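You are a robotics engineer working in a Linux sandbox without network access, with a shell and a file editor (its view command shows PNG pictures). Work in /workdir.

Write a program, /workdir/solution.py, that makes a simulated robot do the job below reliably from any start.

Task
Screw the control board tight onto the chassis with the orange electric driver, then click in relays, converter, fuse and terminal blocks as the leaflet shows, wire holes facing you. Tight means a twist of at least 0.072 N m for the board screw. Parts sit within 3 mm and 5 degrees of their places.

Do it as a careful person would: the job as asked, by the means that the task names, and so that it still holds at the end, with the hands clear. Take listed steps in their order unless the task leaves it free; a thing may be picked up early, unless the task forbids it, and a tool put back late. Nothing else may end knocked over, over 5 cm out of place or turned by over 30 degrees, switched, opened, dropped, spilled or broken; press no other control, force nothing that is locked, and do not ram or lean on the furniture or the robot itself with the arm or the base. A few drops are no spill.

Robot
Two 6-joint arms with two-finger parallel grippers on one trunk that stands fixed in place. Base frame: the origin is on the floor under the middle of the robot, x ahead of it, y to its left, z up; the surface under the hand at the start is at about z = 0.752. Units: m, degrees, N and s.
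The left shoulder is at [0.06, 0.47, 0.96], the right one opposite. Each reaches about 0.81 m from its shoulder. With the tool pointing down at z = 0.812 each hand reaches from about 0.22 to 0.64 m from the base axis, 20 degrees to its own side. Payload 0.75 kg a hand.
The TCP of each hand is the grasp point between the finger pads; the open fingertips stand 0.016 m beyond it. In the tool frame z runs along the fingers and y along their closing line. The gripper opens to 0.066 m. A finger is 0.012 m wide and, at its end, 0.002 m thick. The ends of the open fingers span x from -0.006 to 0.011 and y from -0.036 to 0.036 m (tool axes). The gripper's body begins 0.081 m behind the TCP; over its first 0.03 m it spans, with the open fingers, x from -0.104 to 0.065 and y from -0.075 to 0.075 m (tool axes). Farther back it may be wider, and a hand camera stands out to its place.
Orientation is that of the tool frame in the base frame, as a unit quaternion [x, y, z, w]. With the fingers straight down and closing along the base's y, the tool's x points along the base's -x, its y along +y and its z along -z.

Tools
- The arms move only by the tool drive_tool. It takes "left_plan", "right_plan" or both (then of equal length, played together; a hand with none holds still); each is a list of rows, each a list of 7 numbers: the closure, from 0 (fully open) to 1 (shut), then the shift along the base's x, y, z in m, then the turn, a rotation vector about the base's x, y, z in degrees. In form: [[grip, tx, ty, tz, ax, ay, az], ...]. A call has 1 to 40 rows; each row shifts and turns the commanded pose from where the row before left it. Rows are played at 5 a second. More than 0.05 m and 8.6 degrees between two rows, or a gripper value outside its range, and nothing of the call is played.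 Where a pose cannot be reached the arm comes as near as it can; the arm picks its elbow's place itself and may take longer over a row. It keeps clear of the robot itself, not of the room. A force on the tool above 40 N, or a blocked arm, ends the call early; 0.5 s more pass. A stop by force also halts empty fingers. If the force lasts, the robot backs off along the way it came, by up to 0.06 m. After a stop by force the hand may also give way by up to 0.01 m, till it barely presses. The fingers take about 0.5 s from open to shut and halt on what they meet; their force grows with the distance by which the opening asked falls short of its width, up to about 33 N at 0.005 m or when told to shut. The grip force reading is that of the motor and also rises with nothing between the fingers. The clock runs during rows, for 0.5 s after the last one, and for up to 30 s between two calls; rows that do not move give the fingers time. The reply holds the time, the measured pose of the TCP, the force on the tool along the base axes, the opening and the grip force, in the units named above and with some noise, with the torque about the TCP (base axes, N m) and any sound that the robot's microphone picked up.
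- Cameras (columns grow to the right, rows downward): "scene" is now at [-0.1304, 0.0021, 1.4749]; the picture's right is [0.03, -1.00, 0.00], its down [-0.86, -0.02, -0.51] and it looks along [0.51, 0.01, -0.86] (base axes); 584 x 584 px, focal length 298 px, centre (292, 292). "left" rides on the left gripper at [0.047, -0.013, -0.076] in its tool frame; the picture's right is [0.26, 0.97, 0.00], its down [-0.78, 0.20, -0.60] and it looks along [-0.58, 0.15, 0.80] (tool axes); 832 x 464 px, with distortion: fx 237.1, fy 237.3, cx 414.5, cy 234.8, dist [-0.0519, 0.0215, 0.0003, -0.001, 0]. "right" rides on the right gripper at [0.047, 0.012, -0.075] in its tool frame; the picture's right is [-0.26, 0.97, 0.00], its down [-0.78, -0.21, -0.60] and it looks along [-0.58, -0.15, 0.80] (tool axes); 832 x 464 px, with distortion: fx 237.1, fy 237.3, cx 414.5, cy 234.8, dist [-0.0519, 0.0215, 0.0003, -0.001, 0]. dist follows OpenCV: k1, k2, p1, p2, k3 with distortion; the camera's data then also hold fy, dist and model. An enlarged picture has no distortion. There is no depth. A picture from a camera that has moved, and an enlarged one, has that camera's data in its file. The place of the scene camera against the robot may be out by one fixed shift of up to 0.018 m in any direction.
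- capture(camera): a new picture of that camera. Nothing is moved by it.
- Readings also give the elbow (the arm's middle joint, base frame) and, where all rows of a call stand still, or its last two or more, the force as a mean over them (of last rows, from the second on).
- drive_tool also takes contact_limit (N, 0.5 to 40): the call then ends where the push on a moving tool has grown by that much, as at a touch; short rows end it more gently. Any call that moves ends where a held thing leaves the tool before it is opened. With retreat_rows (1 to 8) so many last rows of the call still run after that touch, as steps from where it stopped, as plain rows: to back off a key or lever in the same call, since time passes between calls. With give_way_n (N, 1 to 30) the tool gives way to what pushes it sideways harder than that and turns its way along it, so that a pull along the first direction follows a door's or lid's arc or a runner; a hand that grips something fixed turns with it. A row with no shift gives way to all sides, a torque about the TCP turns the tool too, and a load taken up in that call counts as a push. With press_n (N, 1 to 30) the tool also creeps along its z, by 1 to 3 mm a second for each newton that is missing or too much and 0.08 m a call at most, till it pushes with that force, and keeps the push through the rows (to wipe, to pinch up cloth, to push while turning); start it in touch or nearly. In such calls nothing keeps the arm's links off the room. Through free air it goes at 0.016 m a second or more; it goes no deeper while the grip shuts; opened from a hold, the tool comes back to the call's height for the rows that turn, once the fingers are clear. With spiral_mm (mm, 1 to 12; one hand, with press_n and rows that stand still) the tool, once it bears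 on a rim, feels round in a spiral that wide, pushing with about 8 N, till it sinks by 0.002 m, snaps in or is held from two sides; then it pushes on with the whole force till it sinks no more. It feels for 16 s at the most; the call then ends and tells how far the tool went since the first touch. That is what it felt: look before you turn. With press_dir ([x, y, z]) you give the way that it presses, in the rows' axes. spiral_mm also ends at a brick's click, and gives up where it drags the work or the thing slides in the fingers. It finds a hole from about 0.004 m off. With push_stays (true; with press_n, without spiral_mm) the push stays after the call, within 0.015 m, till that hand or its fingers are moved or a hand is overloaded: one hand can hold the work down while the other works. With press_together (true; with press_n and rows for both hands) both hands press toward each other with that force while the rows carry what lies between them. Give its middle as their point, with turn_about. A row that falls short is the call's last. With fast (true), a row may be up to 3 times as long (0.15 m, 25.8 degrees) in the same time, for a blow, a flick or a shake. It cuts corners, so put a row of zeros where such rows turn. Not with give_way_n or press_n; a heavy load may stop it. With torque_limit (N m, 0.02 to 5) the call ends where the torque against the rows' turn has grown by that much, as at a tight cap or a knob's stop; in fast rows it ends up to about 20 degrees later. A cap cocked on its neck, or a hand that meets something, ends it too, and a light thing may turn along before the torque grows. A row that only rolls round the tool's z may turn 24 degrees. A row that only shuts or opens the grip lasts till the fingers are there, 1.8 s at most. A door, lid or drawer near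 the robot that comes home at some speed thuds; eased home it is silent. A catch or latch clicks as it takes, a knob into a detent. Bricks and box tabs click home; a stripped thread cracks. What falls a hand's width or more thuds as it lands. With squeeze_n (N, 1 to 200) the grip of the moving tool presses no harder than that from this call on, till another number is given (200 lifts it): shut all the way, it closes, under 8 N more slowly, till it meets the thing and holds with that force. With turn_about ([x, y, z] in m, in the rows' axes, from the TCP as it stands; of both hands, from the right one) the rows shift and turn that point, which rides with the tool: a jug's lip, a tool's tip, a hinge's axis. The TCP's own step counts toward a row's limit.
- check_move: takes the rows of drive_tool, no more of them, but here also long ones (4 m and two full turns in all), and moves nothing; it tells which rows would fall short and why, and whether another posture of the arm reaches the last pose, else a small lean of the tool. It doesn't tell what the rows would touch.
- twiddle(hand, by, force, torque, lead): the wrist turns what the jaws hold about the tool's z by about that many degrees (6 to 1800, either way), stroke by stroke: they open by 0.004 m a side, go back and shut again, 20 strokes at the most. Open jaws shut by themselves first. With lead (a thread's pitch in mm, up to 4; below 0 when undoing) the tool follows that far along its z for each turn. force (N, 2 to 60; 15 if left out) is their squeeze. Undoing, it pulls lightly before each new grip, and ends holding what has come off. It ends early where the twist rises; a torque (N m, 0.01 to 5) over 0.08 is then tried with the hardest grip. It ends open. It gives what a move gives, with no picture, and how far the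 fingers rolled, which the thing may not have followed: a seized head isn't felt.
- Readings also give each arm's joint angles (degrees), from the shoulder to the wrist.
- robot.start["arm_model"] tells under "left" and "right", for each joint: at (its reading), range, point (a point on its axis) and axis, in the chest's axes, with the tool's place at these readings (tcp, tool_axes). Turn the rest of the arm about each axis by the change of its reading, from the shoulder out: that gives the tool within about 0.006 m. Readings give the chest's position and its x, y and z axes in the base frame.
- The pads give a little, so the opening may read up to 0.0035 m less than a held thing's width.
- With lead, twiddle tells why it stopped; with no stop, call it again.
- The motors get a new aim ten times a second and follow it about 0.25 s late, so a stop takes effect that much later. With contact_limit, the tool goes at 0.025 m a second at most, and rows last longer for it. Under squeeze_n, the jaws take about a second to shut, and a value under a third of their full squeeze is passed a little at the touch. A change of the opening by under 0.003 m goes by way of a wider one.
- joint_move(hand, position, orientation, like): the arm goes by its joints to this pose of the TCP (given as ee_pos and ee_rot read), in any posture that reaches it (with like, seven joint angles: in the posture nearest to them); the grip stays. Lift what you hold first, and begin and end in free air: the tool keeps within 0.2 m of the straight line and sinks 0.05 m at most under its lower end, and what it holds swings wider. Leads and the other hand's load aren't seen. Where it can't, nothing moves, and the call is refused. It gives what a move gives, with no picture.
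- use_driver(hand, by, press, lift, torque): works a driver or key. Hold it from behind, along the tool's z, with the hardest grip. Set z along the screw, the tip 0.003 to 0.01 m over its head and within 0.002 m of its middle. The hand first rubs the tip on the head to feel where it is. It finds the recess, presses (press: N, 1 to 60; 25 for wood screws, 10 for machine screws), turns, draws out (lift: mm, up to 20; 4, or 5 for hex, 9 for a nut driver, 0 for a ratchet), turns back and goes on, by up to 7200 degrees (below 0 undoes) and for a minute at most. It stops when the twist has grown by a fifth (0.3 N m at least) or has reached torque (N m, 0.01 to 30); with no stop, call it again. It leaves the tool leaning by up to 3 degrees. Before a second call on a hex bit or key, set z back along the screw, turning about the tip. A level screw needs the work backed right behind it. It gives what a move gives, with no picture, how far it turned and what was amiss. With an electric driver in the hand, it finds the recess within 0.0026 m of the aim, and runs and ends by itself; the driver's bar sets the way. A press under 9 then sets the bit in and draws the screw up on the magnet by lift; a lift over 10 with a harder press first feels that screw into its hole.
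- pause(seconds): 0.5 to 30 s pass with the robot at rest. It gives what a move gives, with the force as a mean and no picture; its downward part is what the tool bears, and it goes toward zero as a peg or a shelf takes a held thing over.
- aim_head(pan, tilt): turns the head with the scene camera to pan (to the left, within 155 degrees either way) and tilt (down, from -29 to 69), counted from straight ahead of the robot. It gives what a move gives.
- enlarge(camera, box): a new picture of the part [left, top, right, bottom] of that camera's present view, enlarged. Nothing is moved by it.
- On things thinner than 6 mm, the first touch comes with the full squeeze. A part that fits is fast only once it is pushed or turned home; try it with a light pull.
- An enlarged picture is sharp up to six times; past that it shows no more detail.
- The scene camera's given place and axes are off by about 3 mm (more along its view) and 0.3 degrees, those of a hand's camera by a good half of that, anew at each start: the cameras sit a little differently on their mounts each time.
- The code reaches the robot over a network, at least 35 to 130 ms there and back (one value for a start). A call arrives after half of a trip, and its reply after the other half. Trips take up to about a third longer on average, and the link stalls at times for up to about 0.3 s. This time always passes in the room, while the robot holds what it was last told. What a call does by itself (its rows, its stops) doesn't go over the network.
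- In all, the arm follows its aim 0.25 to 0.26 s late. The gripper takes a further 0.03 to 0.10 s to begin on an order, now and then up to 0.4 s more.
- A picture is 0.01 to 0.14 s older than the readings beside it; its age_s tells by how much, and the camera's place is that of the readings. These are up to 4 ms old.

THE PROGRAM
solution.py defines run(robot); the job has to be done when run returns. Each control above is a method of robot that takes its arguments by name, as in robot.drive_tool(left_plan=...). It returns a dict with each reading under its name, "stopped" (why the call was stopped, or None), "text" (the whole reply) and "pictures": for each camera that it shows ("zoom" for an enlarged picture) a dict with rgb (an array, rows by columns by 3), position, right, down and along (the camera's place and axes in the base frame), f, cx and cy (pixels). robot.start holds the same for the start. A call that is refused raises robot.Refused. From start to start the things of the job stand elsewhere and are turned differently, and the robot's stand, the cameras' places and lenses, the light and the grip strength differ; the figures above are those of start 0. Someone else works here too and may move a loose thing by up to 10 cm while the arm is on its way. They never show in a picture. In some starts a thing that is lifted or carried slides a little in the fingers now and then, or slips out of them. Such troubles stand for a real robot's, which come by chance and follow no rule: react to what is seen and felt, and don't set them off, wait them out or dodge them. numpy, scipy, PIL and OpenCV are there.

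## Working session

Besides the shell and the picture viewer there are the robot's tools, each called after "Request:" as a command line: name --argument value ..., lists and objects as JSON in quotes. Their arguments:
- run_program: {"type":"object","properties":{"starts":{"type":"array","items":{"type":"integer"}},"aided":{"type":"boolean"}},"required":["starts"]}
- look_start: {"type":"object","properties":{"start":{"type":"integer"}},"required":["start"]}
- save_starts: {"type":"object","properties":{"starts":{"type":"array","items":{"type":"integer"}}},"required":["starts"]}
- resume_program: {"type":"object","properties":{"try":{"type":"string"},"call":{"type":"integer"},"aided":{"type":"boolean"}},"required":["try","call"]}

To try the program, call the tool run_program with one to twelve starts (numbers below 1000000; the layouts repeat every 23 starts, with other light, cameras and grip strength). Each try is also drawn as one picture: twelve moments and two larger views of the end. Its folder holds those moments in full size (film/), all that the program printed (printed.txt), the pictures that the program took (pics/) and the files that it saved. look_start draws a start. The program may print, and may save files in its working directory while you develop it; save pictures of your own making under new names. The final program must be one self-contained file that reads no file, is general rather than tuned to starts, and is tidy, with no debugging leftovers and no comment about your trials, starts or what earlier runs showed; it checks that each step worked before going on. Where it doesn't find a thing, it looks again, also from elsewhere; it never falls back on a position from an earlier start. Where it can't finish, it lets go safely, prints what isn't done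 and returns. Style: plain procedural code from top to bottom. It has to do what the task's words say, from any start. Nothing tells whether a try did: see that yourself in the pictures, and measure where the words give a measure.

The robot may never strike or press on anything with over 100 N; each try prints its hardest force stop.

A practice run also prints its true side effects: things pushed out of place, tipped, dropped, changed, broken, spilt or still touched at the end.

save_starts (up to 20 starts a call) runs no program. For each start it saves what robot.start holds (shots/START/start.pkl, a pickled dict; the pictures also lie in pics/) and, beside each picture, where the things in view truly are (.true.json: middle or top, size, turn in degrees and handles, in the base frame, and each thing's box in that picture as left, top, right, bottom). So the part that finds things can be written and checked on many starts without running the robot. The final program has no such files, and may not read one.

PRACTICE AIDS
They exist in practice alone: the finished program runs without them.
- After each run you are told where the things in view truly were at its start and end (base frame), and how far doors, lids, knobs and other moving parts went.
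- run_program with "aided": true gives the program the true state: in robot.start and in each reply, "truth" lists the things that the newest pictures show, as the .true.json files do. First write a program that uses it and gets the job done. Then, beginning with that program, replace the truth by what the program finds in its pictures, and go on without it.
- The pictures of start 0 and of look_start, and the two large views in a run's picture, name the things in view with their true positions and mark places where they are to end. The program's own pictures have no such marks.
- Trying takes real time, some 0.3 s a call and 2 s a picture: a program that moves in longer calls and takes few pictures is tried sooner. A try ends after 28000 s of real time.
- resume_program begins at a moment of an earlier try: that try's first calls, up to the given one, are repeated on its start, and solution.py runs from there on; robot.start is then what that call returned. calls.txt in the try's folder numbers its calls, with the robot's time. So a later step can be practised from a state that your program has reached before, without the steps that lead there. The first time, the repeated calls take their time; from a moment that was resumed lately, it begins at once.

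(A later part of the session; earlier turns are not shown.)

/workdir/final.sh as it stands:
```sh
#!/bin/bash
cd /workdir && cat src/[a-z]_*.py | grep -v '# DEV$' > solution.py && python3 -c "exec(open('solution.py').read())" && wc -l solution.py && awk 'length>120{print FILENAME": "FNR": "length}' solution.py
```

```bash
cd /workdir && ./final.sh && cp solution.py dev/cand_044.py && sed -n 1,480p solution.py
```

```text
2697 solution.py
import cv2
import numpy as np
from scipy.spatial.transform import Rotation

cv2.setNumThreads(1)

MM = 0.001
X, Y, Z = np.eye(3)


# ------------------------------------------------------------------ poses (4 x 4 matrices)

def turn(axis, degrees):
    """Rotation matrix about a unit axis."""
    x, y, z = axis
    k = np.array([[0, -z, y], [z, 0, -x], [-y, x, 0]])
    a = np.radians(degrees)
    return np.eye(3) + np.sin(a) * k + (1 - np.cos(a)) * (k @ k)


def pose(position=(0, 0, 0), rotation=None):
    out = np.eye(4)
    out[:3, 3] = position
    if rotation is not None:
        out[:3, :3] = rotation
    return out


def inverse(frame):
    return pose(-frame[:3, :3].T @ frame[:3, 3], frame[:3, :3].T)


def carry(frame, points):
    return np.asarray(points) @ frame[:3, :3].T + frame[:3, 3]


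def shifted(frame, by):
    return pose(frame[:3, 3] + by, frame[:3, :3])


def nudged(frame, twist, centre=None):
    """The frame shifted by twist[:3] and turned by twist[3:] (radians) about centre."""
    centre = frame[:3, 3] if centre is None else centre
    rotation = cv2.Rodrigues(np.array(twist[3:], float))[0]
    return pose(rotation @ (frame[:3, 3] - centre) + centre + twist[:3], rotation @ frame[:3, :3])


def twist_between(start, end, centre=None):
    """The twist with which nudged() takes start to end."""
    centre = start[:3, 3] if centre is None else centre
    change = end @ inverse(start)
    return np.r_[carry(change, centre) - centre, Rotation.from_matrix(change[:3, :3]).as_rotvec()]


def norm(vectors):
    return np.linalg.norm(vectors, axis=-1)


def unit(vectors):
    return vectors / np.maximum(norm(vectors), 1e-12)[..., None]


def wrap(degrees, period=360):
    return (degrees + period / 2) % period - period / 2


def yaw_of(frame):
    return np.degrees(np.arctan2(frame[1, 0] - frame[0, 1], frame[0, 0] + frame[1, 1]))


def lean_of(frame):
    return np.degrees(np.arccos(np.clip(frame[2, 2], -1, 1)))


def upright(position, yaw):
    return pose(position, turn(Z, yaw))


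def spread(mm, degrees):
    """Six standard deviations of a pose; each argument is one number or three."""
    return np.r_[np.ones(3) * mm * MM, np.ones(3) * np.radians(degrees)]


# ------------------------------------------------------------------ the arms
# Joint vectors are in degrees: heading, shoulder, elbow, forearm roll, wrist pitch, wrist roll.

UPPER_ARM, FOREARM, HAND = np.array([0.06, 0, 0.3]), 0.3, 0.19975
JOINT_LOW = np.array([-170, -60, 17, -170, -100, -172])
JOINT_HIGH = np.array([170, 69.7, 165, 170, 123, 172])
JOINT_SPARE = np.array([3, 1, 6, 5, 4, 5])          # what plans keep in hand
JOINT_RESERVE = np.array([4, 0.2, 4, 4, 2.5, 2.5])  # what is left beyond the limits above
JOINT_STIFFNESS = np.radians([60, 300, 230, 80, 120, 20])       # N m for each degree
# How a hand truly lies against its readings: base twist, joint offsets, sag under gravity, tool twist.
ERROR_SIGMA = np.r_[spread(9, 0.4), np.radians([0.6, 1, 1, 2, 2, 3]), np.radians([1, 1.5, 0.6, 0.6]), spread(3, 0.7)]


def new_arm(name, side, start):
    return {"name": name, "side": side, "signs": np.array([-side, 1, 1, -side, 1, -side]),
            "shoulder": np.round(np.add(start["chest position"], start["arm_model"][name]["point"][1]), 3),
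            "error": np.zeros(len(ERROR_SIGMA)), "doubt": np.diag(ERROR_SIGMA ** 2), "rest": np.eye(4),
            "bias": np.zeros((2, 6)), "aim": None, "in step": False, "grip": 0.0, "gains": None,
            "load": None, "hold": np.eye(4), "width": 0.0}


def chain(arm, q):
    """The tool frame, the six joint axes and a point on each of them."""
    waist = turn(Z, q[0])
    fore = waist @ turn(Y, q[1] + q[2])
    rolled = fore @ turn(Z, q[3])
    tool = rolled @ turn(Y, q[4]) @ turn(Z, q[5])
    elbow = arm["shoulder"] + waist @ turn(Y, q[1]) @ UPPER_ARM
    wrist = elbow + fore[:, 2] * FOREARM
    axes = np.array([Z, waist[:, 1], waist[:, 1], fore[:, 2], rolled[:, 1], tool[:, 2]])
    points = np.array([arm["shoulder"], arm["shoulder"], elbow, wrist, wrist, wrist])
    return pose(wrist + tool[:, 2] * HAND, tool), axes, points


def jacobian(arm, q, point=None):
    """Twist of a point on the hand for each radian of each joint."""
    tool, axes, points = chain(arm, q)
    return np.c_[np.cross(axes, (tool[:3, 3] if point is None else point) - points), axes].T


def gravity_levers(arm, q):
    """A measure of the arm's own weight on each joint."""
    tool, axes, points = chain(arm, q)
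    elbow, wrist = points[2], points[3]
    levers = wrist + 0.09 * tool[:3, 2] - points
    levers[:3] += 0.8 * ((elbow + wrist) / 2 - points[:3])
    levers[1] += 0.6 * (elbow - points[1])
    return (levers[:, 0] * axes[:, 1] - levers[:, 1] * axes[:, 0]) * [0, 1, 1, 10, 10, 0]


def bent(arm, q):
    error = arm["error"]
    return np.degrees(error[6:12] + np.r_[0, error[12:16], 0] * gravity_levers(arm, q))


def error_frames(arm):
    error = arm["error"]
    return nudged(np.eye(4), error[:6], arm["shoulder"]), nudged(np.eye(4), error[16:]) @ arm["rest"]


def hand_frame(arm, q=None):
    """Where the fingers truly are at these joint readings."""
    q = arm["q"] if q is None else q
    base, tool = error_frames(arm)
    return base @ chain(arm, q + bent(arm, q))[0] @ tool


def ideal_joints(arm, tool, near):
    wrist = tool[:3, 3] - tool[:3, 2] * HAND - arm["shoulder"]
    upper = norm(UPPER_ARM)
    fold = (wrist @ wrist - upper ** 2 - FOREARM ** 2) / (2 * upper * FOREARM)
    if abs(fold) > 1:
        return None
    fold, crook = np.arccos(fold), np.arctan2(UPPER_ARM[0], UPPER_ARM[2])
    rise = np.arctan2(norm(wrist[:2]), wrist[2]) - np.arctan2(FOREARM * np.sin(fold), upper + FOREARM * np.cos(fold))
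    q = np.degrees([np.arctan2(wrist[1], wrist[0]), rise - crook, fold + crook])
    m = (turn(Z, q[0]) @ turn(Y, q[1] + q[2])).T @ tool[:3, :3]
    end = np.degrees([np.arctan2(m[1, 2], m[0, 2]), np.arccos(np.clip(m[2, 2], -1, 1)), np.arctan2(m[2, 1], -m[2, 0])])
    flipped = wrap(end * [1, -1, 1] + [180, 0, 180])
    roll = 0 if near is None else near[3]
    return np.r_[q, end if abs(end[0] - roll) <= abs(flipped[0] - roll) else flipped]


def joints_for(arm, frame, near=None, spare=-0.5):
    """The joint readings at which the fingers are truly at frame, or None if out of reach; spare (up to 1) keeps
    some of each joint's range in hand."""
    base, tool = error_frames(arm)
    q = ideal_joints(arm, inverse(base) @ frame @ inverse(tool), near)
    if q is None:
        return None
    q = q - bent(arm, q - bent(arm, q))
    return q if np.all(np.minimum(q - JOINT_LOW, JOINT_HIGH - q) > spare * JOINT_SPARE) else None


def error_slope(arm):
    """The hand's twist for a change of each number of the arm's error."""
    frame, moves = hand_frame(arm), jacobian(arm, arm["q"])
    base = np.eye(6)
    base[:3, 3:] = np.cross(np.eye(3), frame[:3, 3] - arm["shoulder"]).T
    return np.hstack([base, moves, (moves * gravity_levers(arm, arm["q"]))[:, 1:5], np.kron(np.eye(2), frame[:3, :3])])


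def learn_error(arm, seen, covariance):
    """Kalman update of the arm's error from one sighting of its true hand frame."""
    frame, slope = hand_frame(dict(arm, rest=np.eye(4))), error_slope(arm)
    miss = twist_between(frame, seen)
    scatter = np.diag(spread(0.8, 0.2) ** 2)
    total = slope @ arm["doubt"] @ slope.T + 4 * covariance + scatter
    if miss @ np.linalg.solve(total, miss) > 60:
        return False
    gain = arm["doubt"] @ slope.T @ np.linalg.inv(total)
    arm["error"] = arm["error"] + gain @ miss
    arm["doubt"] = arm["doubt"] - gain @ slope @ arm["doubt"]
    rest = scatter @ np.linalg.solve(total, miss)
    arm["rest"] = inverse(frame) @ nudged(frame, rest)
    return True


def sharpen_joints(arm, q, tool):
    """Joint readings and the tool's reading are both rounded; together they tell more."""
    grain = spread(0.1, 0.035)
    rows = np.vstack([jacobian(arm, q) / grain[:, None], np.eye(6) / np.radians(0.05)])
    miss = np.r_[twist_between(chain(arm, q)[0], tool) / grain, np.zeros(6)]
    return q + np.degrees(np.linalg.lstsq(rows, miss, rcond=None)[0])


def take_readings(job, reply):
    for arm in job["arms"]:
        name = arm["name"]
        tool = pose(reply[name + "_ee_pos"], Rotation.from_quat(reply[name + "_ee_rot"]).as_matrix())
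        arm["q"] = sharpen_joints(arm, np.delete(reply[name + "_joint angles"], 2) * arm["signs"], tool)
        arm["opening"], arm["force"] = reply[name + "_opening"], np.array(reply[name + "_contact_force"])
    return reply

# ------------------------------------------------------------------ fitting edge models to pictures
# An edge model is an array with one row for each sample point on an edge of a thing.

AT, ALONG, INWARD, FACE_A, FACE_B, TONE = (slice(i, i + 3) for i in range(0, 18, 3))
LIGHT, CREASE, SPAN = 18, 19, 20
POLISHED, THREADED = 0, -1      # in the column LIGHT, for bare metal


def tone(rgb):
    """Brightness and two opponent colours, on a logarithmic scale."""
    mix = np.array([[1 / 3, 1 / 3, 1 / 3], [0.707, -0.707, 0], [0.408, 0.408, -0.816]], np.float32)
    return np.log(np.asarray(rgb, np.float32) + 14) @ mix.T


def edge_rows(points, along, inward, face_a, face_b, colour, length, crease=0):
    rows = np.zeros((len(points), 21))
    rows[:, AT], rows[:, ALONG], rows[:, INWARD] = points, along, inward
    rows[:, FACE_A], rows[:, FACE_B] = face_a, face_b
    rows[:, TONE], rows[:, LIGHT] = tone(COLOURS[colour][0]), COLOURS[colour][1]
    rows[:, CREASE], rows[:, SPAN] = crease, length / max(len(points), 1)
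    return rows


def line_edge(start, end, inward, face_a, face_b, colour, count, crease=0):
    start, end = np.asarray(start, float), np.asarray(end, float)
    points = start + np.outer((np.arange(count) + 0.75) / (count + 0.5), end - start)
    return edge_rows(points, unit(end - start), inward, face_a, face_b, colour, norm(end - start), crease)


def rectangle_edges(centre, size, colour, count, inside=1, axes=(X, Y, Z)):
    """A flat rectangle of that colour; with inside -1, a window in that colour."""
    rows = []
    for i in (0, 1):
        for side in (-1, 1):
            middle, half = centre + side * axes[i] * size[i] / 2, axes[1 - i] * size[1 - i] / 2
            rows.append(line_edge(middle - half, middle + half, -side * inside * axes[i],
                                  axes[2], axes[2], colour, count))
    return np.vstack(rows)


def circle_edges(centre, radius, colour, count, inside=1):
    angles = np.arange(count) * 2 * np.pi / count
    outward = np.c_[np.cos(angles), np.sin(angles), np.zeros(count)]
    return edge_rows(centre + radius * outward, np.cross(Z, outward), -inside * outward, Z, Z, colour,
                     2 * np.pi * radius)


def box_edges(foot, size, colour, count, crease=0):
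    """The twelve edges of a box that stands with the middle of its bottom at foot."""
    axes, rows = np.eye(3), []
    for i, j, k in ((0, 1, 2), (1, 2, 0), (2, 0, 1)):
        for a in (-1, 1):
            for b in (-1, 1):
                middle = foot + (Z * size[2] + a * axes[i] * size[i] + b * axes[j] * size[j]) / 2
                half = axes[k] * size[k] / 2
                rows.append(line_edge(middle - half, middle + half, -a * axes[i] - b * axes[j], a * axes[i],
                                      b * axes[j], colour, np.resize(count, 3)[k], crease))
    return np.vstack(rows)


def turned_edges(profile, colour, count, flat=0.0, sides=24):
    """The outline of a body turned from (radius, height) pairs; flat draws it out to a rounded square."""
    angles = (np.arange(2 * sides) + 1) * np.pi / sides
    around = np.c_[np.cos(angles), np.sin(angles), 0 * angles]
    outward, before, after = around[::2], np.roll(around[1::2], 1, 0), around[1::2]
    profile = np.asarray(profile) * MM
    slopes = unit(np.diff(profile, axis=0))
    rings = [np.sign(outward) * flat + outward * r + Z * z for r, z in profile]
    rows = []
    for i, (dr, dz) in enumerate(slopes):
        normal = outward * dz - Z * dr
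        length = norm(profile[i + 1] - profile[i])
        steps = round(count * length / np.ptp(profile[:, 1])) if abs(dz) > 0.1 else 0
        for share in (np.arange(steps) + 0.5) / max(steps, 1):
            rows.append(edge_rows(rings[i] * (1 - share) + rings[i + 1] * share, outward * dr + Z * dz, -normal,
                                  before * dz - Z * dr, after * dz - Z * dr, colour, sides * length / steps))
        if i:
            below = outward * slopes[i - 1, 1] - Z * slopes[i - 1, 0]
            rows.append(edge_rows(rings[i], np.cross(Z, outward), -normal - below, normal, below, colour,
                                  2 * np.pi * profile[i, 0]))
            for way in (X, Y, -X, -Y) if flat else ():
                a, b = way * dz - Z * dr, way * slopes[i - 1, 1] - Z * slopes[i - 1, 0]
                middle, half = way * (flat + profile[i, 0]) + Z * profile[i, 1], np.cross(Z, way) * flat
                rows.append(line_edge(middle - half, middle + half, -a - b, a, b, colour, count // 3))
    return np.vstack(rows)


def moved_edges(edges, frame):
    edges = edges.copy()
    edges[:, AT] = carry(frame, edges[:, AT])
    for columns in (ALONG, INWARD, FACE_A, FACE_B):
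        edges[:, columns] = edges[:, columns] @ frame[:3, :3].T
    return edges


def solid(foot, size, frame=None):
    """A box as its centre frame and half sizes; foot is the middle of its bottom."""
    centre = pose(np.asarray(foot, float) + Z * size[2] / 2)
    return (centre if frame is None else frame @ centre), np.asarray(size, float) / 2


def placed(solids, frame):
    return [(frame @ centre, half) for centre, half in solids]


def project(picture, points):
    local = (np.asarray(points) - picture["frame"][:3, 3]) @ picture["frame"][:3, :3]
    return local[..., :2] / np.maximum(local[..., 2:], 1e-3) * picture["f"] + picture["centre"]


def rays(picture, pixels):
    flat = (np.asarray(pixels, float) - picture["centre"]) / picture["f"]
    return unit(np.concatenate([flat, np.ones_like(flat[..., :1])], -1) @ picture["frame"][:3, :3].T)


def on_level(picture, pixels, height):
    """Where the pixels' rays meet a level plane."""
    eye, way = picture["frame"][:3, 3], rays(picture, pixels)
    return eye + way * ((height - eye[2]) / np.minimum(way[..., 2:], -1e-3))


def sample(image, pixels):
    flat = np.asarray(pixels, np.float32).reshape(-1, 2)
    padded = np.resize(flat, (-(-len(flat) // 1024), 1024, 2))
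    values = cv2.remap(image, padded, None, cv2.INTER_LINEAR, borderMode=cv2.BORDER_CONSTANT)
    return values.reshape((-1,) + image.shape[2:])[:len(flat)].reshape(np.shape(pixels)[:-1] + image.shape[2:])


def packed(solids):
    return np.reshape([centre for centre, _ in solids], (-1, 4, 4)), np.reshape([half for _, half in solids], (-1, 3))


def hidden(eye, points, solids):
    """Which points have one of the solids between them and the eye."""
    if not len(points):
        return np.zeros(0, bool)
    centres, halves = packed(solids)
    middle = points.mean(0)
    near = norm(np.cross(centres[:, :3, 3] - middle, unit(eye - middle))) < norm(halves) + norm(points - middle).max()
    centres, halves = centres[near], halves[near, None]
    start = (points - centres[:, None, :3, 3]) @ centres[:, :3, :3]
    way = (eye - points) @ centres[:, :3, :3] + 1e-12
    a, b = (-halves - start) / way, (halves - start) / way
    enter = np.maximum(np.minimum(a, b).max(-1), 0)
    return ((np.minimum(np.maximum(a, b).min(-1), 1) - enter) * norm(way) > 0.3 * MM).any(0)


def visible_edges(picture, model, frame, blockers=()):
    """The model's samples that the picture shows, their outward normals in it, and which are creases."""
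    edges, eye = model["edges"], picture["frame"][:3, 3]
    view = unit(carry(inverse(frame), eye) - edges[:, AT])
    a, b = (view * edges[:, FACE_A]).sum(1), (view * edges[:, FACE_B]).sum(1)
    flat = (edges[:, FACE_A] == edges[:, FACE_B]).all(1)
    crease = ~flat & (np.minimum(a, b) > 0.2) & (edges[:, CREASE] > 0)
    points = carry(frame, edges[:, AT])
    pixels = project(picture, points)
    along = (project(picture, carry(frame, edges[:, AT] + 1e-4 * edges[:, ALONG])) - pixels) / 1e-4
    apart = np.arange(len(edges)) * 0.618 % 1 < norm(along) * edges[:, SPAN] / 3.5
    facing = np.where(flat, a > 0.15, crease | (a * b < 0))
    keep = np.flatnonzero(facing & apart & (sample(picture["free"], pixels) > 250))
    keep = keep[~hidden(eye, points[keep], placed(model.get("solids", []), frame) + list(blockers))]
    edges, pixels, along = edges[keep], pixels[keep], unit(along[keep])
    inward = project(picture, carry(frame, edges[:, AT] + 1e-4 * edges[:, INWARD])) - pixels
    normals = along[:, ::-1] * [1, -1]
    return keep, normals * -np.sign((normals * inward).sum(1))[:, None], crease[keep]


def edge_strength(edges, inner, outer, backdrop):
    """How much nearer to an edge's own colour its inner side is than its outer side. Bare metal has no colour of its
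    own: there it counts how much more the inner side stands out from the backdrop, and on a thread that it is grey."""
    light = edges[..., LIGHT]
    scale = np.stack([light, 1 + 0 * light, 1 + 0 * light], -1)
    coloured = norm((outer - edges[..., TONE]) * scale) - norm((inner - edges[..., TONE]) * scale)
    grey = np.where(light == THREADED, 0.58 - 2 * norm(inner[..., 1:]), np.inf)
    return np.where(light > 0, coloured, np.minimum(norm(inner - backdrop) - norm(outer - backdrop), grey))


def match_edges(picture, model, frame, reach, blockers=()):
    """For each visible sample, the nearest fitting edge within reach (pixels) along its normal."""
    keep, normals, crease = visible_edges(picture, model, frame, blockers)
    if not len(keep):
        return keep, np.zeros((0, 2)), normals, np.zeros(0)
    edges = model["edges"][keep]
    pixels = project(picture, carry(frame, edges[:, AT]))
    steps = np.arange(-reach - 4, reach + 4.1)
    line = pixels[:, None] + steps[:, None] * normals[:, None]
    sideways = normals[:, None, ::-1] * [1.2, -1.2]
    profile = sample(picture["rgb"], np.stack([line - sideways, line, line + sideways])).mean(0)
    tones = tone(profile)
    inner, outer = tones[:, 2:-6], tones[:, 6:-2]
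    shade = np.abs(inner - outer)[..., 0] * np.exp(-(norm((outer - inner)[..., 1:]) / 0.3) ** 2)
    strength = np.where(crease[:, None], shade, edge_strength(edges[:, None], inner, outer, tones[:, -1:]))
    slope = norm(profile[:, 2:] - profile[:, :-2])
    peak = (slope[:, 3:-3] >= slope[:, 2:-4]) & (slope[:, 3:-3] >= slope[:, 4:-2])
    score = np.tanh(strength / 0.35) * peak * np.exp(-0.5 * (steps[4:-4] / reach) ** 2)
    best, row = score.argmax(1), np.arange(len(keep))
    window = slope[row[:, None], best[:, None] + np.arange(1, 6)]
    window = np.clip(np.minimum(window, window[:, 2:3]) - 0.4 * window[:, 2:3], 1e-9, None)
    offset = steps[4:-4][best] + window @ np.arange(-2, 3) / window.sum(1)
    weight = np.clip((score[row, best] - 0.12) / 0.25, 0, 1)
    return keep, pixels + offset[:, None] * normals, normals, weight


def fit(pictures, model, frame, sigma, reaches=(10, 6, 4, 3), blockers=(), centre=None, prior=None):
    """Refine a thing's frame in one or more pictures; sigma tells how far it may lie from the prior."""
    prior = frame if prior is None else prior
    centre = prior[:3, 3] if centre is None else centre
    information = np.diag(sigma ** -2.0)
    for reach in reaches:
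        matches = [match_edges(picture, model, frame, reach, blockers) for picture in pictures]
        weight = np.concatenate([match[3] for match in matches])
        for cut in (reach, reach / 2, reach / 4):
            rows, misses = [], []
            for picture, (keep, found, normals, _) in zip(pictures, matches):
                points = carry(frame, model["edges"][keep, AT])
                local = carry(inverse(picture["frame"]), points)
                pull = np.c_[normals, -(normals * local[:, :2]).sum(1) / local[:, 2]] * picture["f"] / local[:, 2:]
                pull = pull @ picture["frame"][:3, :3].T
                rows.append(np.c_[pull, np.cross(points - centre, pull)])
                misses.append(((found - project(picture, points)) * normals).sum(1))
            rows, miss = np.vstack(rows), np.concatenate(misses)
            trust = weight / (1 + (miss / cut) ** 2) ** 2 / max(1, cut) ** 2
            total = rows.T @ (rows * trust[:, None]) + information
            pull = rows.T @ (trust * miss) - information @ twist_between(prior, frame, centre)
            frame = nudged(frame, np.linalg.solve(total, pull), centre)
    hits = int(((np.abs(miss) < 1.3) & (weight > 0.3)).sum())
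    share = hits / max(len(miss), 1)
    return {"frame": frame, "hits": hits, "shown": len(miss), "share": share, "score": hits * share,
            "covariance": np.linalg.inv(total)}


def rank_frames(picture, model, frames, blur, blockers=()):
    """A coarse score for each of many frames that all show the thing much as the first does."""
    keep, normals, crease = visible_edges(picture, model, frames[0], blockers)
    some = np.flatnonzero(~crease)[::max(1, len(keep) // 250)]
    if not len(some):
        return np.zeros(len(frames))
    edges, normals, frames = model["edges"][keep[some]], normals[some], np.asarray(frames)
    if ("soft", blur) not in picture:
        picture["soft", blur] = cv2.GaussianBlur(tone(picture["rgb"]), (0, 0), blur * 0.6)
    pixels = project(picture, edges[:, AT] @ frames[:, :3, :3].transpose(0, 2, 1) + frames[:, None, :3, 3])
    sides = [sample(picture["soft", blur], pixels + side * blur * normals) for side in (-1, 1, 2.5)]
    free = sample(picture["free"], pixels) > 250
    return (np.tanh(edge_strength(edges, *sides) / 0.35) * free).mean(1)


def search(pictures, model, frame, sigma, blockers=(), centre=None, tries=3):
    """Like fit, for a thing that may lie many pixels from where it is expected."""
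    centre = frame[:3, 3] if centre is None else centre
    twists = np.vstack([np.zeros(6), np.random.default_rng(0).normal(size=(3000, 6)) * sigma * 1.2])
    frames = np.tile(np.eye(4), (len(twists), 1, 1))
    frames[:, :3, :3] = Rotation.from_rotvec(twists[:, 3:]).as_matrix()
    frames[:, :3, 3] = centre + twists[:, :3]
    frames = frames @ shifted(frame, -centre)
    scores, widest = np.zeros(len(frames)), 2
    for picture in pictures:
        shown = model["edges"][visible_edges(picture, model, frame, blockers)[0][::5], AT]
        if len(shown):
            pixels = np.array([project(picture, carry(other, shown)) for other in frames[:20]])
            blur = int(np.clip(np.median(norm(pixels - pixels[0])) / 3.5, 2, 9))
            scores += rank_frames(picture, model, frames, blur, blockers)
            widest = max(widest, blur)
    reaches = (2 * widest + 2, widest + 4, widest + 2, 4, 3)
```

```bash
cd /workdir && sed -n 480,840p solution.py
```

```text
    reaches = (2 * widest + 2, widest + 4, widest + 2, 4, 3)
    fits = [fit(pictures, model, frames[i], sigma, reaches, blockers, centre, frame)
            for i in {0, *np.argsort(-scores)[:tries]}]
    return max(fits, key=lambda found: found["score"])


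# ------------------------------------------------------------------ what the things look like (sizes in mm)

# Colour under even light, and how much its brightness counts beside its hue.
COLOURS = {"mat": ((95, 130, 168), 0.2), "board": ((28, 130, 58), 0.15), "white": ((230, 228, 226), 0.7),
           "black": ((24, 24, 25), 0.5), "teal": ((72, 117, 108), 0.3), "steel": ((118, 125, 142), 0.3),
           "yellow": ((210, 170, 32), 0.1), "green": ((62, 125, 52), 0.2), "grey": ((112, 114, 120), 0.3),
           "orange": ((190, 85, 26), 0.1), "blue": ((32, 68, 150), 0.2), "red": ((160, 28, 32), 0.1),
           "tray": ((48, 47, 50), 0.4), "pale": ((190, 190, 190), 0.25), "paper": ((212, 209, 205), 0.2),
           "metal": ((150, 150, 152), POLISHED)}
MAT = 0.74
DECK_FRONT, DECK_TOP = 0.195, 0.828     # the plate that carries the arms

# Colour, size and socket height of the parts as they sit on the board: x away from the robot, y to its left.
PARTS = {"blue relay": ("blue", (28, 21, 35), 10), "yellow relay": ("yellow", (28, 21, 35), 10),
         "converter": ("pale", (25, 40, 18), 8), "fuse": ("red", (12, 28, 26), 11),
         "green terminal block": ("green", (14, 40, 22), 9), "grey terminal block": ("grey", (14, 26, 22), 9),
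         "orange terminal block": ("orange", (14, 20, 22), 9)}
# The print on the parts' tops: its letters, their width, and whether they are lighter (1) or darker (-1) than the part.
PRINTS = {"blue relay": ("12V", 13.2, 1), "yellow relay": ("24V", 13.2, -1), "converter": ("DC", 11.2, -1),
          "fuse": ("5 A", 12.5, 1)}
# The leaflet's plan, in its order.
SOCKETS = [("blue relay", 48.3, 56.3), ("yellow relay", 48.3, 19), ("yellow relay", 48.3, -19),
           ("blue relay", 48.3, -56.3), ("converter", -1.8, 58.1), ("fuse", -1.8, -55.3),
           ("green terminal block", -57, 48), ("grey terminal block", -57, -6), ("orange terminal block", -57, -52.2)]
SOCKET_FLOOR = 2.7
SCREW_HOLES = [(63, 100), (-63, 100), (63, -100), (-63, -100)]
PINS = [(18, -100), (18, 100)]
WEIGHTS = {"board": 2.0, "driver": 2.5}
HANDLED = ("board", "driver", "screw", *PARTS)


def mm(*numbers):
    return np.array(numbers, float) * MM


def new_model(edges, solids, colour, middle, size, rests):
    """middle and size tell where the colour is; rests are the ways that it can lie: (turn, height of the middle
    over the ground, the span in degrees of its different turns round the vertical)."""
    edges = np.vstack(edges)
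    return {"edges": edges, "solids": solids, "colour": colour, "middle": mm(*middle), "size": size * MM,
            "small": size < 50, "radius": norm(edges[:, AT] - mm(*middle)).max(), "rests": rests}


def board_model():
    edges, solids = [rectangle_edges(0 * Z, mm(150, 220), "board", 40)], [solid(mm(0, 0, -1.6), mm(150, 220, 1.6))]
    for x, y in SCREW_HOLES + PINS:
        edges += [circle_edges(mm(x, y, 0.1), 5.1 * MM, "white", 32),
                  circle_edges(mm(x, y, 0.1), 3 * MM, "white", 24, -1)]
    for kind, x, y in SOCKETS:
        colour, size, height = PARTS[kind]
        size = mm(size[0] + 4.6, size[1] + 4.6, height)
        edges.append(box_edges(mm(x, y, 0), size, colour if "terminal" in kind else "black", (8, 8, 2)))
        solids.append(solid(mm(x, y, 0), size))
    edges.append(rectangle_edges(mm(-2, 0, 28), mm(9.3, 34.4), "yellow", 6))
    solids += [solid(mm(-2, 0, 0), mm(13, 34.4, 28)), solid(mm(-2, 0, 0), mm(27, 24, 22))]
    return new_model(edges, solids, "board", (0, 0, 0), 185, [(np.eye(3), 21.6, 360)])


def chassis_model():
    """It is the first thing to be found, when the camera's own height is still in doubt."""
    edges = [box_edges(mm(0, 0, -12), mm(228, 307, 12), "black", (30, 30, 0)),
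             rectangle_edges(0 * Z, mm(220.6, 300.4), "teal", 30),
             box_edges(0 * Z, mm(170, 250, 11.8), "steel", (30, 30, 0))]
    solids = [solid(mm(0, 0, -12), mm(228, 307, 12))]
    for a in (1, -1):
        solids += [solid(mm(a * 83.8, 0, 0), mm(2.4, 250, 11.8)), solid(mm(0, a * 123.8, 0), mm(170, 2.4, 11.8))]
        for b in (1, -1):
            for foot, size in ((mm(a * 91.9, b * 90, 0), mm(11.3, 23.4, 6.6)),
                               (mm(a * 60, b * 131.8, 0), mm(23.4, 11.3, 6.6))):
                edges.append(box_edges(foot, size, "white", (4, 4, 0)))
                solids.append(solid(foot, size))
            solids.append(solid(mm(a * 102, b * 142, 0), mm(8, 8, 2)))
    edges += [circle_edges(mm(x, y, 18.5), 2.16 * MM, "black", 12) for x, y in SCREW_HOLES]
    solids += [solid(mm(x, y, 0), mm(9, 9, 18.3)) for x, y in SCREW_HOLES]
    solids += [solid(mm(x, y, 0), mm(6, 6, 27)) for x, y in PINS]
    return new_model(edges, solids, "steel", (0, 0, 0), 220, [(np.eye(3), height, 180) for height in (12, -3, 27)])


def box_model(colour, size, topples=False):
    x, y, z = size
    rests = [(np.eye(3), z / 2, 180)] + topples * [(turn(Y, 90), x / 2, 180), (turn(X, 90), y / 2, 180)]
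    return new_model([box_edges(0 * Z, mm(*size), colour, 10 if topples else 24, topples)], [solid(0 * Z, mm(*size))],
                     colour, (0, 0, z / 2), norm(size) * 0.7, rests)


def holder_model():
    """The driver stands in the hole at +y, a hand screwdriver in the other one."""
    model = box_model("black", (70, 190, 70))
    model["solids"].append(solid(mm(0, -43, 0), mm(36, 36, 198)))
    return model


def tray_model(x, y):
    solids = [solid(0 * Z, mm(x, y, 4))]
    for side in (-1, 1):
        solids += [solid(mm(side * (x - 5) / 2, 0, 0), mm(5, y, 8)), solid(mm(0, side * (y - 5) / 2, 0), mm(x, 5, 8))]
    rim = box_edges(mm(0, 0, 4.3), mm(x, y, 4.7), "black", (16, 30, 0))
    return new_model([rim], solids, "tray", (0, 0, 4), (x + y) / 2, [(np.eye(3), 4, 180)])


def rest_model():
    """A plate with two rails, on which the board waits."""
    solids = [solid(0 * Z, mm(121, 161, 3))] + [solid(mm(0, y, 0), mm(118, 12, 20)) for y in (-66, 66)]
    return new_model([box_edges(0 * Z, mm(121, 161, 3), "black", (24, 24, 0))], solids, "black", (0, 0, 3), 140,
                     [(np.eye(3), 3, 180)])


def leaflet_model():
    """A sheet that faces the robot, more or less, and leans back from its lower edge."""
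    up = turn(Y, 30) @ Z
    edges = [rectangle_edges(up * 0.1485 + Z * 0.006, mm(297, 420), "white", 40, axes=(up, Y, np.cross(up, Y)))]
    solids = [(pose(up * 0.1485 + mm(6, 0, 2), turn(Y, 30)), mm(6, 212, 152)), solid(mm(150, 0, 0), mm(80, 424, 190))]
    return new_model(edges, solids, "paper", (69, 0, 126), 380, [(np.eye(3), 126, 96)])


def screw_model():
    """The tip is the origin."""
    profile = [(0, 0), (2.1, 0), (2.45, 0.5), (2.45, 16), (4.5, 16), (4.5, 18.5), (3.2, 20), (0, 20)]
    solids = [solid(0 * Z, mm(3.4, 3.4, 16)), solid(mm(0, 0, 16), mm(6.4, 6.4, 3))]
    edges = turned_edges(profile, "metal", 30, sides=32)
    edges[norm(edges[:, :2]) < 3 * MM, LIGHT] = THREADED
    return new_model([edges], solids, "metal", (0, 0, 12), 15, [(np.eye(3), 12, 1), (turn(Y, 82), 4, 360)])


def driver_model():
    """The tip of the bit is the origin."""
    handle = [(0, 112), (0.1, 112), (3, 112.8), (5.2, 115), (6, 118), (6, 214), (5.2, 217), (3, 219.2), (0.1, 220),
              (0, 220)]
    bit = [(0, 0), (0.6, 0), (3, 6), (3, 22), (3.5, 22), (3.5, 84)]
    solids = [solid(0 * Z, mm(1, 1, 86)), solid(mm(0, 0, 86), mm(24, 24, 26)),
              solid(mm(-5, 0, 98.0), mm(51.1, 7.7, 8.3)), solid(mm(0, 0, 114), mm(38, 38, 104))]
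    edges = [turned_edges(handle, "orange", 36, 15 * MM), turned_edges(bit, "metal", 60),
             box_edges(mm(-22.0, 0, 98.0), mm(17.1, 7.7, 8.3), "red", 4),
             *(rectangle_edges(way * 21.1 * MM + Z * 0.158, mm(27, 64.5), "black", 10, axes=(X, Z, way))
               for way in (Y, -Y))]
    return new_model(edges, solids, "orange", (0, 0, 166), 75,
                     [(np.eye(3), 172, 360)] + [(turn(axis, 90), 21, 360) for axis in (X, -X, Y, -Y)])


def finger_outline(opening, back):
    """The four long edges of both fingers, at these distances from the tips: [finger, edge, distance, xyz]."""
    tips = np.array([[-1.4, -0.1, 15.7], [8.2, -0.1, 15.7], [-1.4, 2.8, 15.7], [8.2, 2.8, 15.7]]) * MM
    slopes = np.array([[-0.348, 0.095, -1], [0.28, 0.095, -1], [-0.3, 0.403, -1], [0.213, 0.403, -1]])
    finger = tips[:, None] + slopes[:, None] * np.asarray(back)[:, None] + Y * opening / 2
    return np.array([finger, finger * [1, -1, 1]])


def finger_model(opening):
    edges = []
    for finger in finger_outline(opening, mm(0, 32)):
        edges += [line_edge(*finger[0], X, -Z, -Z, "black", 16), line_edge(*finger[3], -X, -Z, -Z, "black", 16),
                  line_edge(finger[0, 0] + X * MM, finger[1, 0] - X * MM, -Z, -Z, -Z, "black", 6)]
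    return {"edges": np.vstack(edges)}


# In the order in which they are looked for.
MODELS = {"chassis": chassis_model(), "holder": holder_model(), "driver": driver_model(), "leaflet": leaflet_model(),
          "board": board_model(), "board rest": rest_model(),
          "terminal tray": tray_model(80.5, 230), "relay tray": tray_model(126, 260),
          "screw plate": box_model("grey", (40, 130, 12)),
          **{kind: box_model(*PARTS[kind][:2], True) for kind in PARTS}, "screw": screw_model()}


# ------------------------------------------------------------------ taking pictures

def given_frame(shot):
    axes = np.c_[shot["right"], shot["down"], shot["along"]]
    return pose(shot["position"], Rotation.from_matrix(axes).as_matrix())


def as_picture(shot, frame, gains=1.0):
    free = np.zeros(shot["rgb"].shape[:2], np.uint8)
    free[4:-4, 4:-4] = 255
    return {"rgb": (shot["rgb"] * gains).astype(np.float32), "free": free, "frame": frame, "f": shot["f"],
            "centre": np.array([shot["cx"], shot["cy"]]) - 0.5}


def colour_distance(tones, colour):
    return norm((tones - tone(COLOURS[colour][0])) * np.float32([COLOURS[colour][1], 1, 1]))


def mat_gains(rgb):
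    """The factors that give the bench's mat its proper colour, or None where too little of it shows."""
    pixels = rgb[::4, ::4].reshape(-1, 3).astype(np.float32)
    gains = np.ones(3)
    for limit in (0.3, 0.15):
        mat = colour_distance(tone(pixels * gains), "mat") < limit
        if mat.mean() < 0.04:
            return None
        gains = COLOURS["mat"][0] / np.median(pixels[mat], 0)
    return gains


def zoom_box(view, points, focal):
    """The part of a camera's view that holds the points and is enlarged to this focal length at most."""
    whole = np.array(view["free"].shape[::-1])
    pixels = np.clip(project(view, points), 0, whole)
    size = whole * np.clip((np.ptp(pixels, axis=0) / whole).max(), max(view["f"] / focal, 1 / 6), 1)
    corner = np.clip((pixels.min(0) + pixels.max(0) - size) / 2, 0, whole - size)
    return np.r_[corner, corner + size].round(2).tolist()


def around(points, reach):
    """Points that lie this far from the given ones, to all six sides."""
    return (np.reshape(points, (-1, 1, 3)) + np.vstack([np.eye(3), -np.eye(3)]) * reach).reshape(-1, 3)


def corners(box):
    return carry(box[0], np.array([(a, b, c) for a in (-1, 1) for b in (-1, 1) for c in (-1, 1)]) * box[1])


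def paint(mask, picture, points, value):
    """Fill the outline that the points have in the picture, if they lie before the camera."""
    if carry(inverse(picture["frame"]), points)[:, 2].min() > 2 * MM:
        pixels = np.clip(project(picture, points), -2e4, 2e4).round().astype(np.int32)
        cv2.fillConvexPoly(mask, cv2.convexHull(pixels), value)
    return mask


def mask_arm(picture, arm):
    hand = hand_frame(arm)
    for finger in finger_outline(arm["opening"], mm(0, 80)):
        paint(picture["free"], picture, carry(hand, around(finger, 1.5 * MM)), 0)
    for box in placed(gripper_solids(arm), hand) + link_solids(arm, arm["q"]):
        paint(picture["free"], picture, corners(box), 0)


def scene_picture(job, points):
    view = job["scene"]
    shot = job["robot"].enlarge(camera="scene", box=zoom_box(view, points, 1800))["pictures"]["zoom"]
    picture = as_picture(shot, view["frame"], job["gains"])
    for arm in job["arms"]:
        mask_arm(picture, arm)
    return picture


def hand_picture(job, arm, points=None, focal=700):
    """A picture from a hand's camera, the whole view or the part round the points, with the fingers masked."""
    view = dict(arm["view"], frame=hand_frame(arm) @ arm["mount"])
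    box = [0, 0, *view["free"].shape[::-1]] if points is None else zoom_box(view, points, focal)
    shot = job["robot"].enlarge(camera=arm["name"], box=box)["pictures"]["zoom"]
    arm["q"] = sharpen_joints(arm, arm["q"], given_frame(shot) @ inverse(arm["given mount"]))
    if arm["gains"] is None:
        arm["gains"] = mat_gains(shot["rgb"])
    picture = as_picture(shot, hand_frame(arm) @ arm["mount"], 1.0 if arm["gains"] is None else arm["gains"])
    picture["whole"] = picture["free"].copy()
    for finger in finger_outline(arm["opening"], mm(0, 75)):
        paint(picture["free"], picture, carry(hand_frame(arm), around(finger, 1.2 * MM)), 0)
    mask_arm(picture, other_arm(job, arm))
    return picture


def standing(job, but=()):
    """The things whose places are known and that no hand holds."""
    out = [*but, *(arm["load"] for arm in job["arms"])]
    return [thing for thing in job["things"] if thing["frame"] is not None and not any(thing is o for o in out)]


def solids_of(things):
    return [box for thing in things for box in placed(thing["model"]["solids"], thing["frame"])]


def load_solids(arm, q=None):
    return placed(arm["load"]["model"]["solids"], hand_frame(arm, q) @ arm["hold"]) if arm["load"] else []


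def gripper_solids(arm):
    """Camera, rail, bracket and motor in the tool frame."""
    return [solid(mm(52, -12.5 * arm["side"], -98), mm(28, 30, 33)), solid(mm(2, 0, -125), mm(64, 150, 44)),
            solid(mm(-66, 0, -135), mm(76, 50, 52)), solid(mm(0, 0, -215), mm(80, 80, 90))]


def finger_solids(opening):
    solids = []
    for near, far in ((0, 10), (10, 24), (24, 45), (45, 70)):
        for finger in finger_outline(opening, mm(near, far)).reshape(2, -1, 3):
            low, high = finger.min(0) - Z * 0.027 * (far == 70), finger.max(0)
            solids.append((pose((low + high) / 2), (high - low) / 2))
    return solids


def link_solids(arm, q):
    points = chain(arm, q)[2]
    solids = []
    for start, end in ((points[1], points[2]), (points[2], points[3])):
        along, across = unit(end - start), turn(Z, q[0])[:, 1]
        solids.append((pose((start + end) / 2, np.c_[np.cross(across, along), across, along]), mm(40, 45, 175)))
    return solids


def arm_solids(arm, q=None):
    q = arm["q"] if q is None else q
    return placed(gripper_solids(arm) + finger_solids(arm["opening"]), hand_frame(arm, q)) + link_solids(arm, q)


def other_arm(job, arm):
    return job["arms"][arm is job["arms"][0]]


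def hand_doubt(arm):
    """Standard deviations of the hand's true frame."""
    slope = error_slope(arm)
    return np.sqrt(np.diag(slope @ arm["doubt"] @ slope.T) + spread(0.7, 0.2) ** 2)


def landmarks(job, loose=False, but=()):
    """The edges of the chassis and of what sits on it, as one model; if asked, also of the loose board and parts."""
    marks = [thing for thing in standing(job, but) if thing["kind"] == "chassis"
             or thing["kind"] in ("board", *PARTS) and (loose or thing["seat"])]
    return {"edges": np.vstack([moved_edges(thing["model"]["edges"], thing["frame"]) for thing in marks]),
            "solids": blockers_for(job)}


def blockers_for(job, but=()):
    """All that may hide something from a camera."""
    solids = solids_of(standing(job, but))
    for arm in job["arms"]:
        solids += [] if any(arm["load"] is thing for thing in but) else load_solids(arm)
    return solids


def sight(job, arm):
    """Learn where the hand truly is from the known things in its camera; tells whether that worked."""
    picture = hand_picture(job, arm)
    hand, doubt, world = hand_frame(arm), hand_doubt(arm), landmarks(job)

    def refined(start):
        return fit([picture], world, start["frame"], spread(10, 3), (4, 3), (), hand[:3, 3])

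    found = refined(fit([picture], world, np.eye(4), 2 * doubt, (12, 8, 6, 5), (), hand[:3, 3]))
    if found["share"] < 0.65 or doubt[3:].max() > np.radians(0.5):
        doubt = np.maximum(doubt, spread(4, 0.8))
        other = refined(search([picture], landmarks(job, True), np.eye(4), doubt, (), hand[:3, 3], 5))
        found = other if other["hits"] > found["hits"] else found
    good = found["hits"] > 40 and found["share"] > 0.5
    good = good and learn_error(arm, inverse(found["frame"]) @ hand, found["covariance"])
    return good


def pinned(job, pictures, point):
    """The pictures with their frames corrected by the known things that they show round a point; those in which that
    fails count only if no other shows the point. The chassis has some play in its fixture, so over the seated board it
    is left out."""
    board, good, poor = things_of(job, "board")[0], [], []
    over_board = board["seat"] and norm(point[:2] - board["frame"][:2, 3]) < 0.15
    world = landmarks(job, but=things_of(job, "chassis") if over_board else ())
    for picture in pictures:
        found = fit([picture], world, np.eye(4), spread(0.7, 0.15), (8, 5, 3, 3), (), point)
        if found["share"] < 0.6:
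            other = search([picture], world, np.eye(4), spread(2, 0.4), (), point)
            found = other if other["hits"] > 1.2 * found["hits"] else found
        if found["hits"] > 25 and found["share"] > 0.45:
            good.append(dict(picture, frame=inverse(found["frame"]) @ picture["frame"]))
        else:
            (good if found["shown"] < 120 else poor).append(picture)
```

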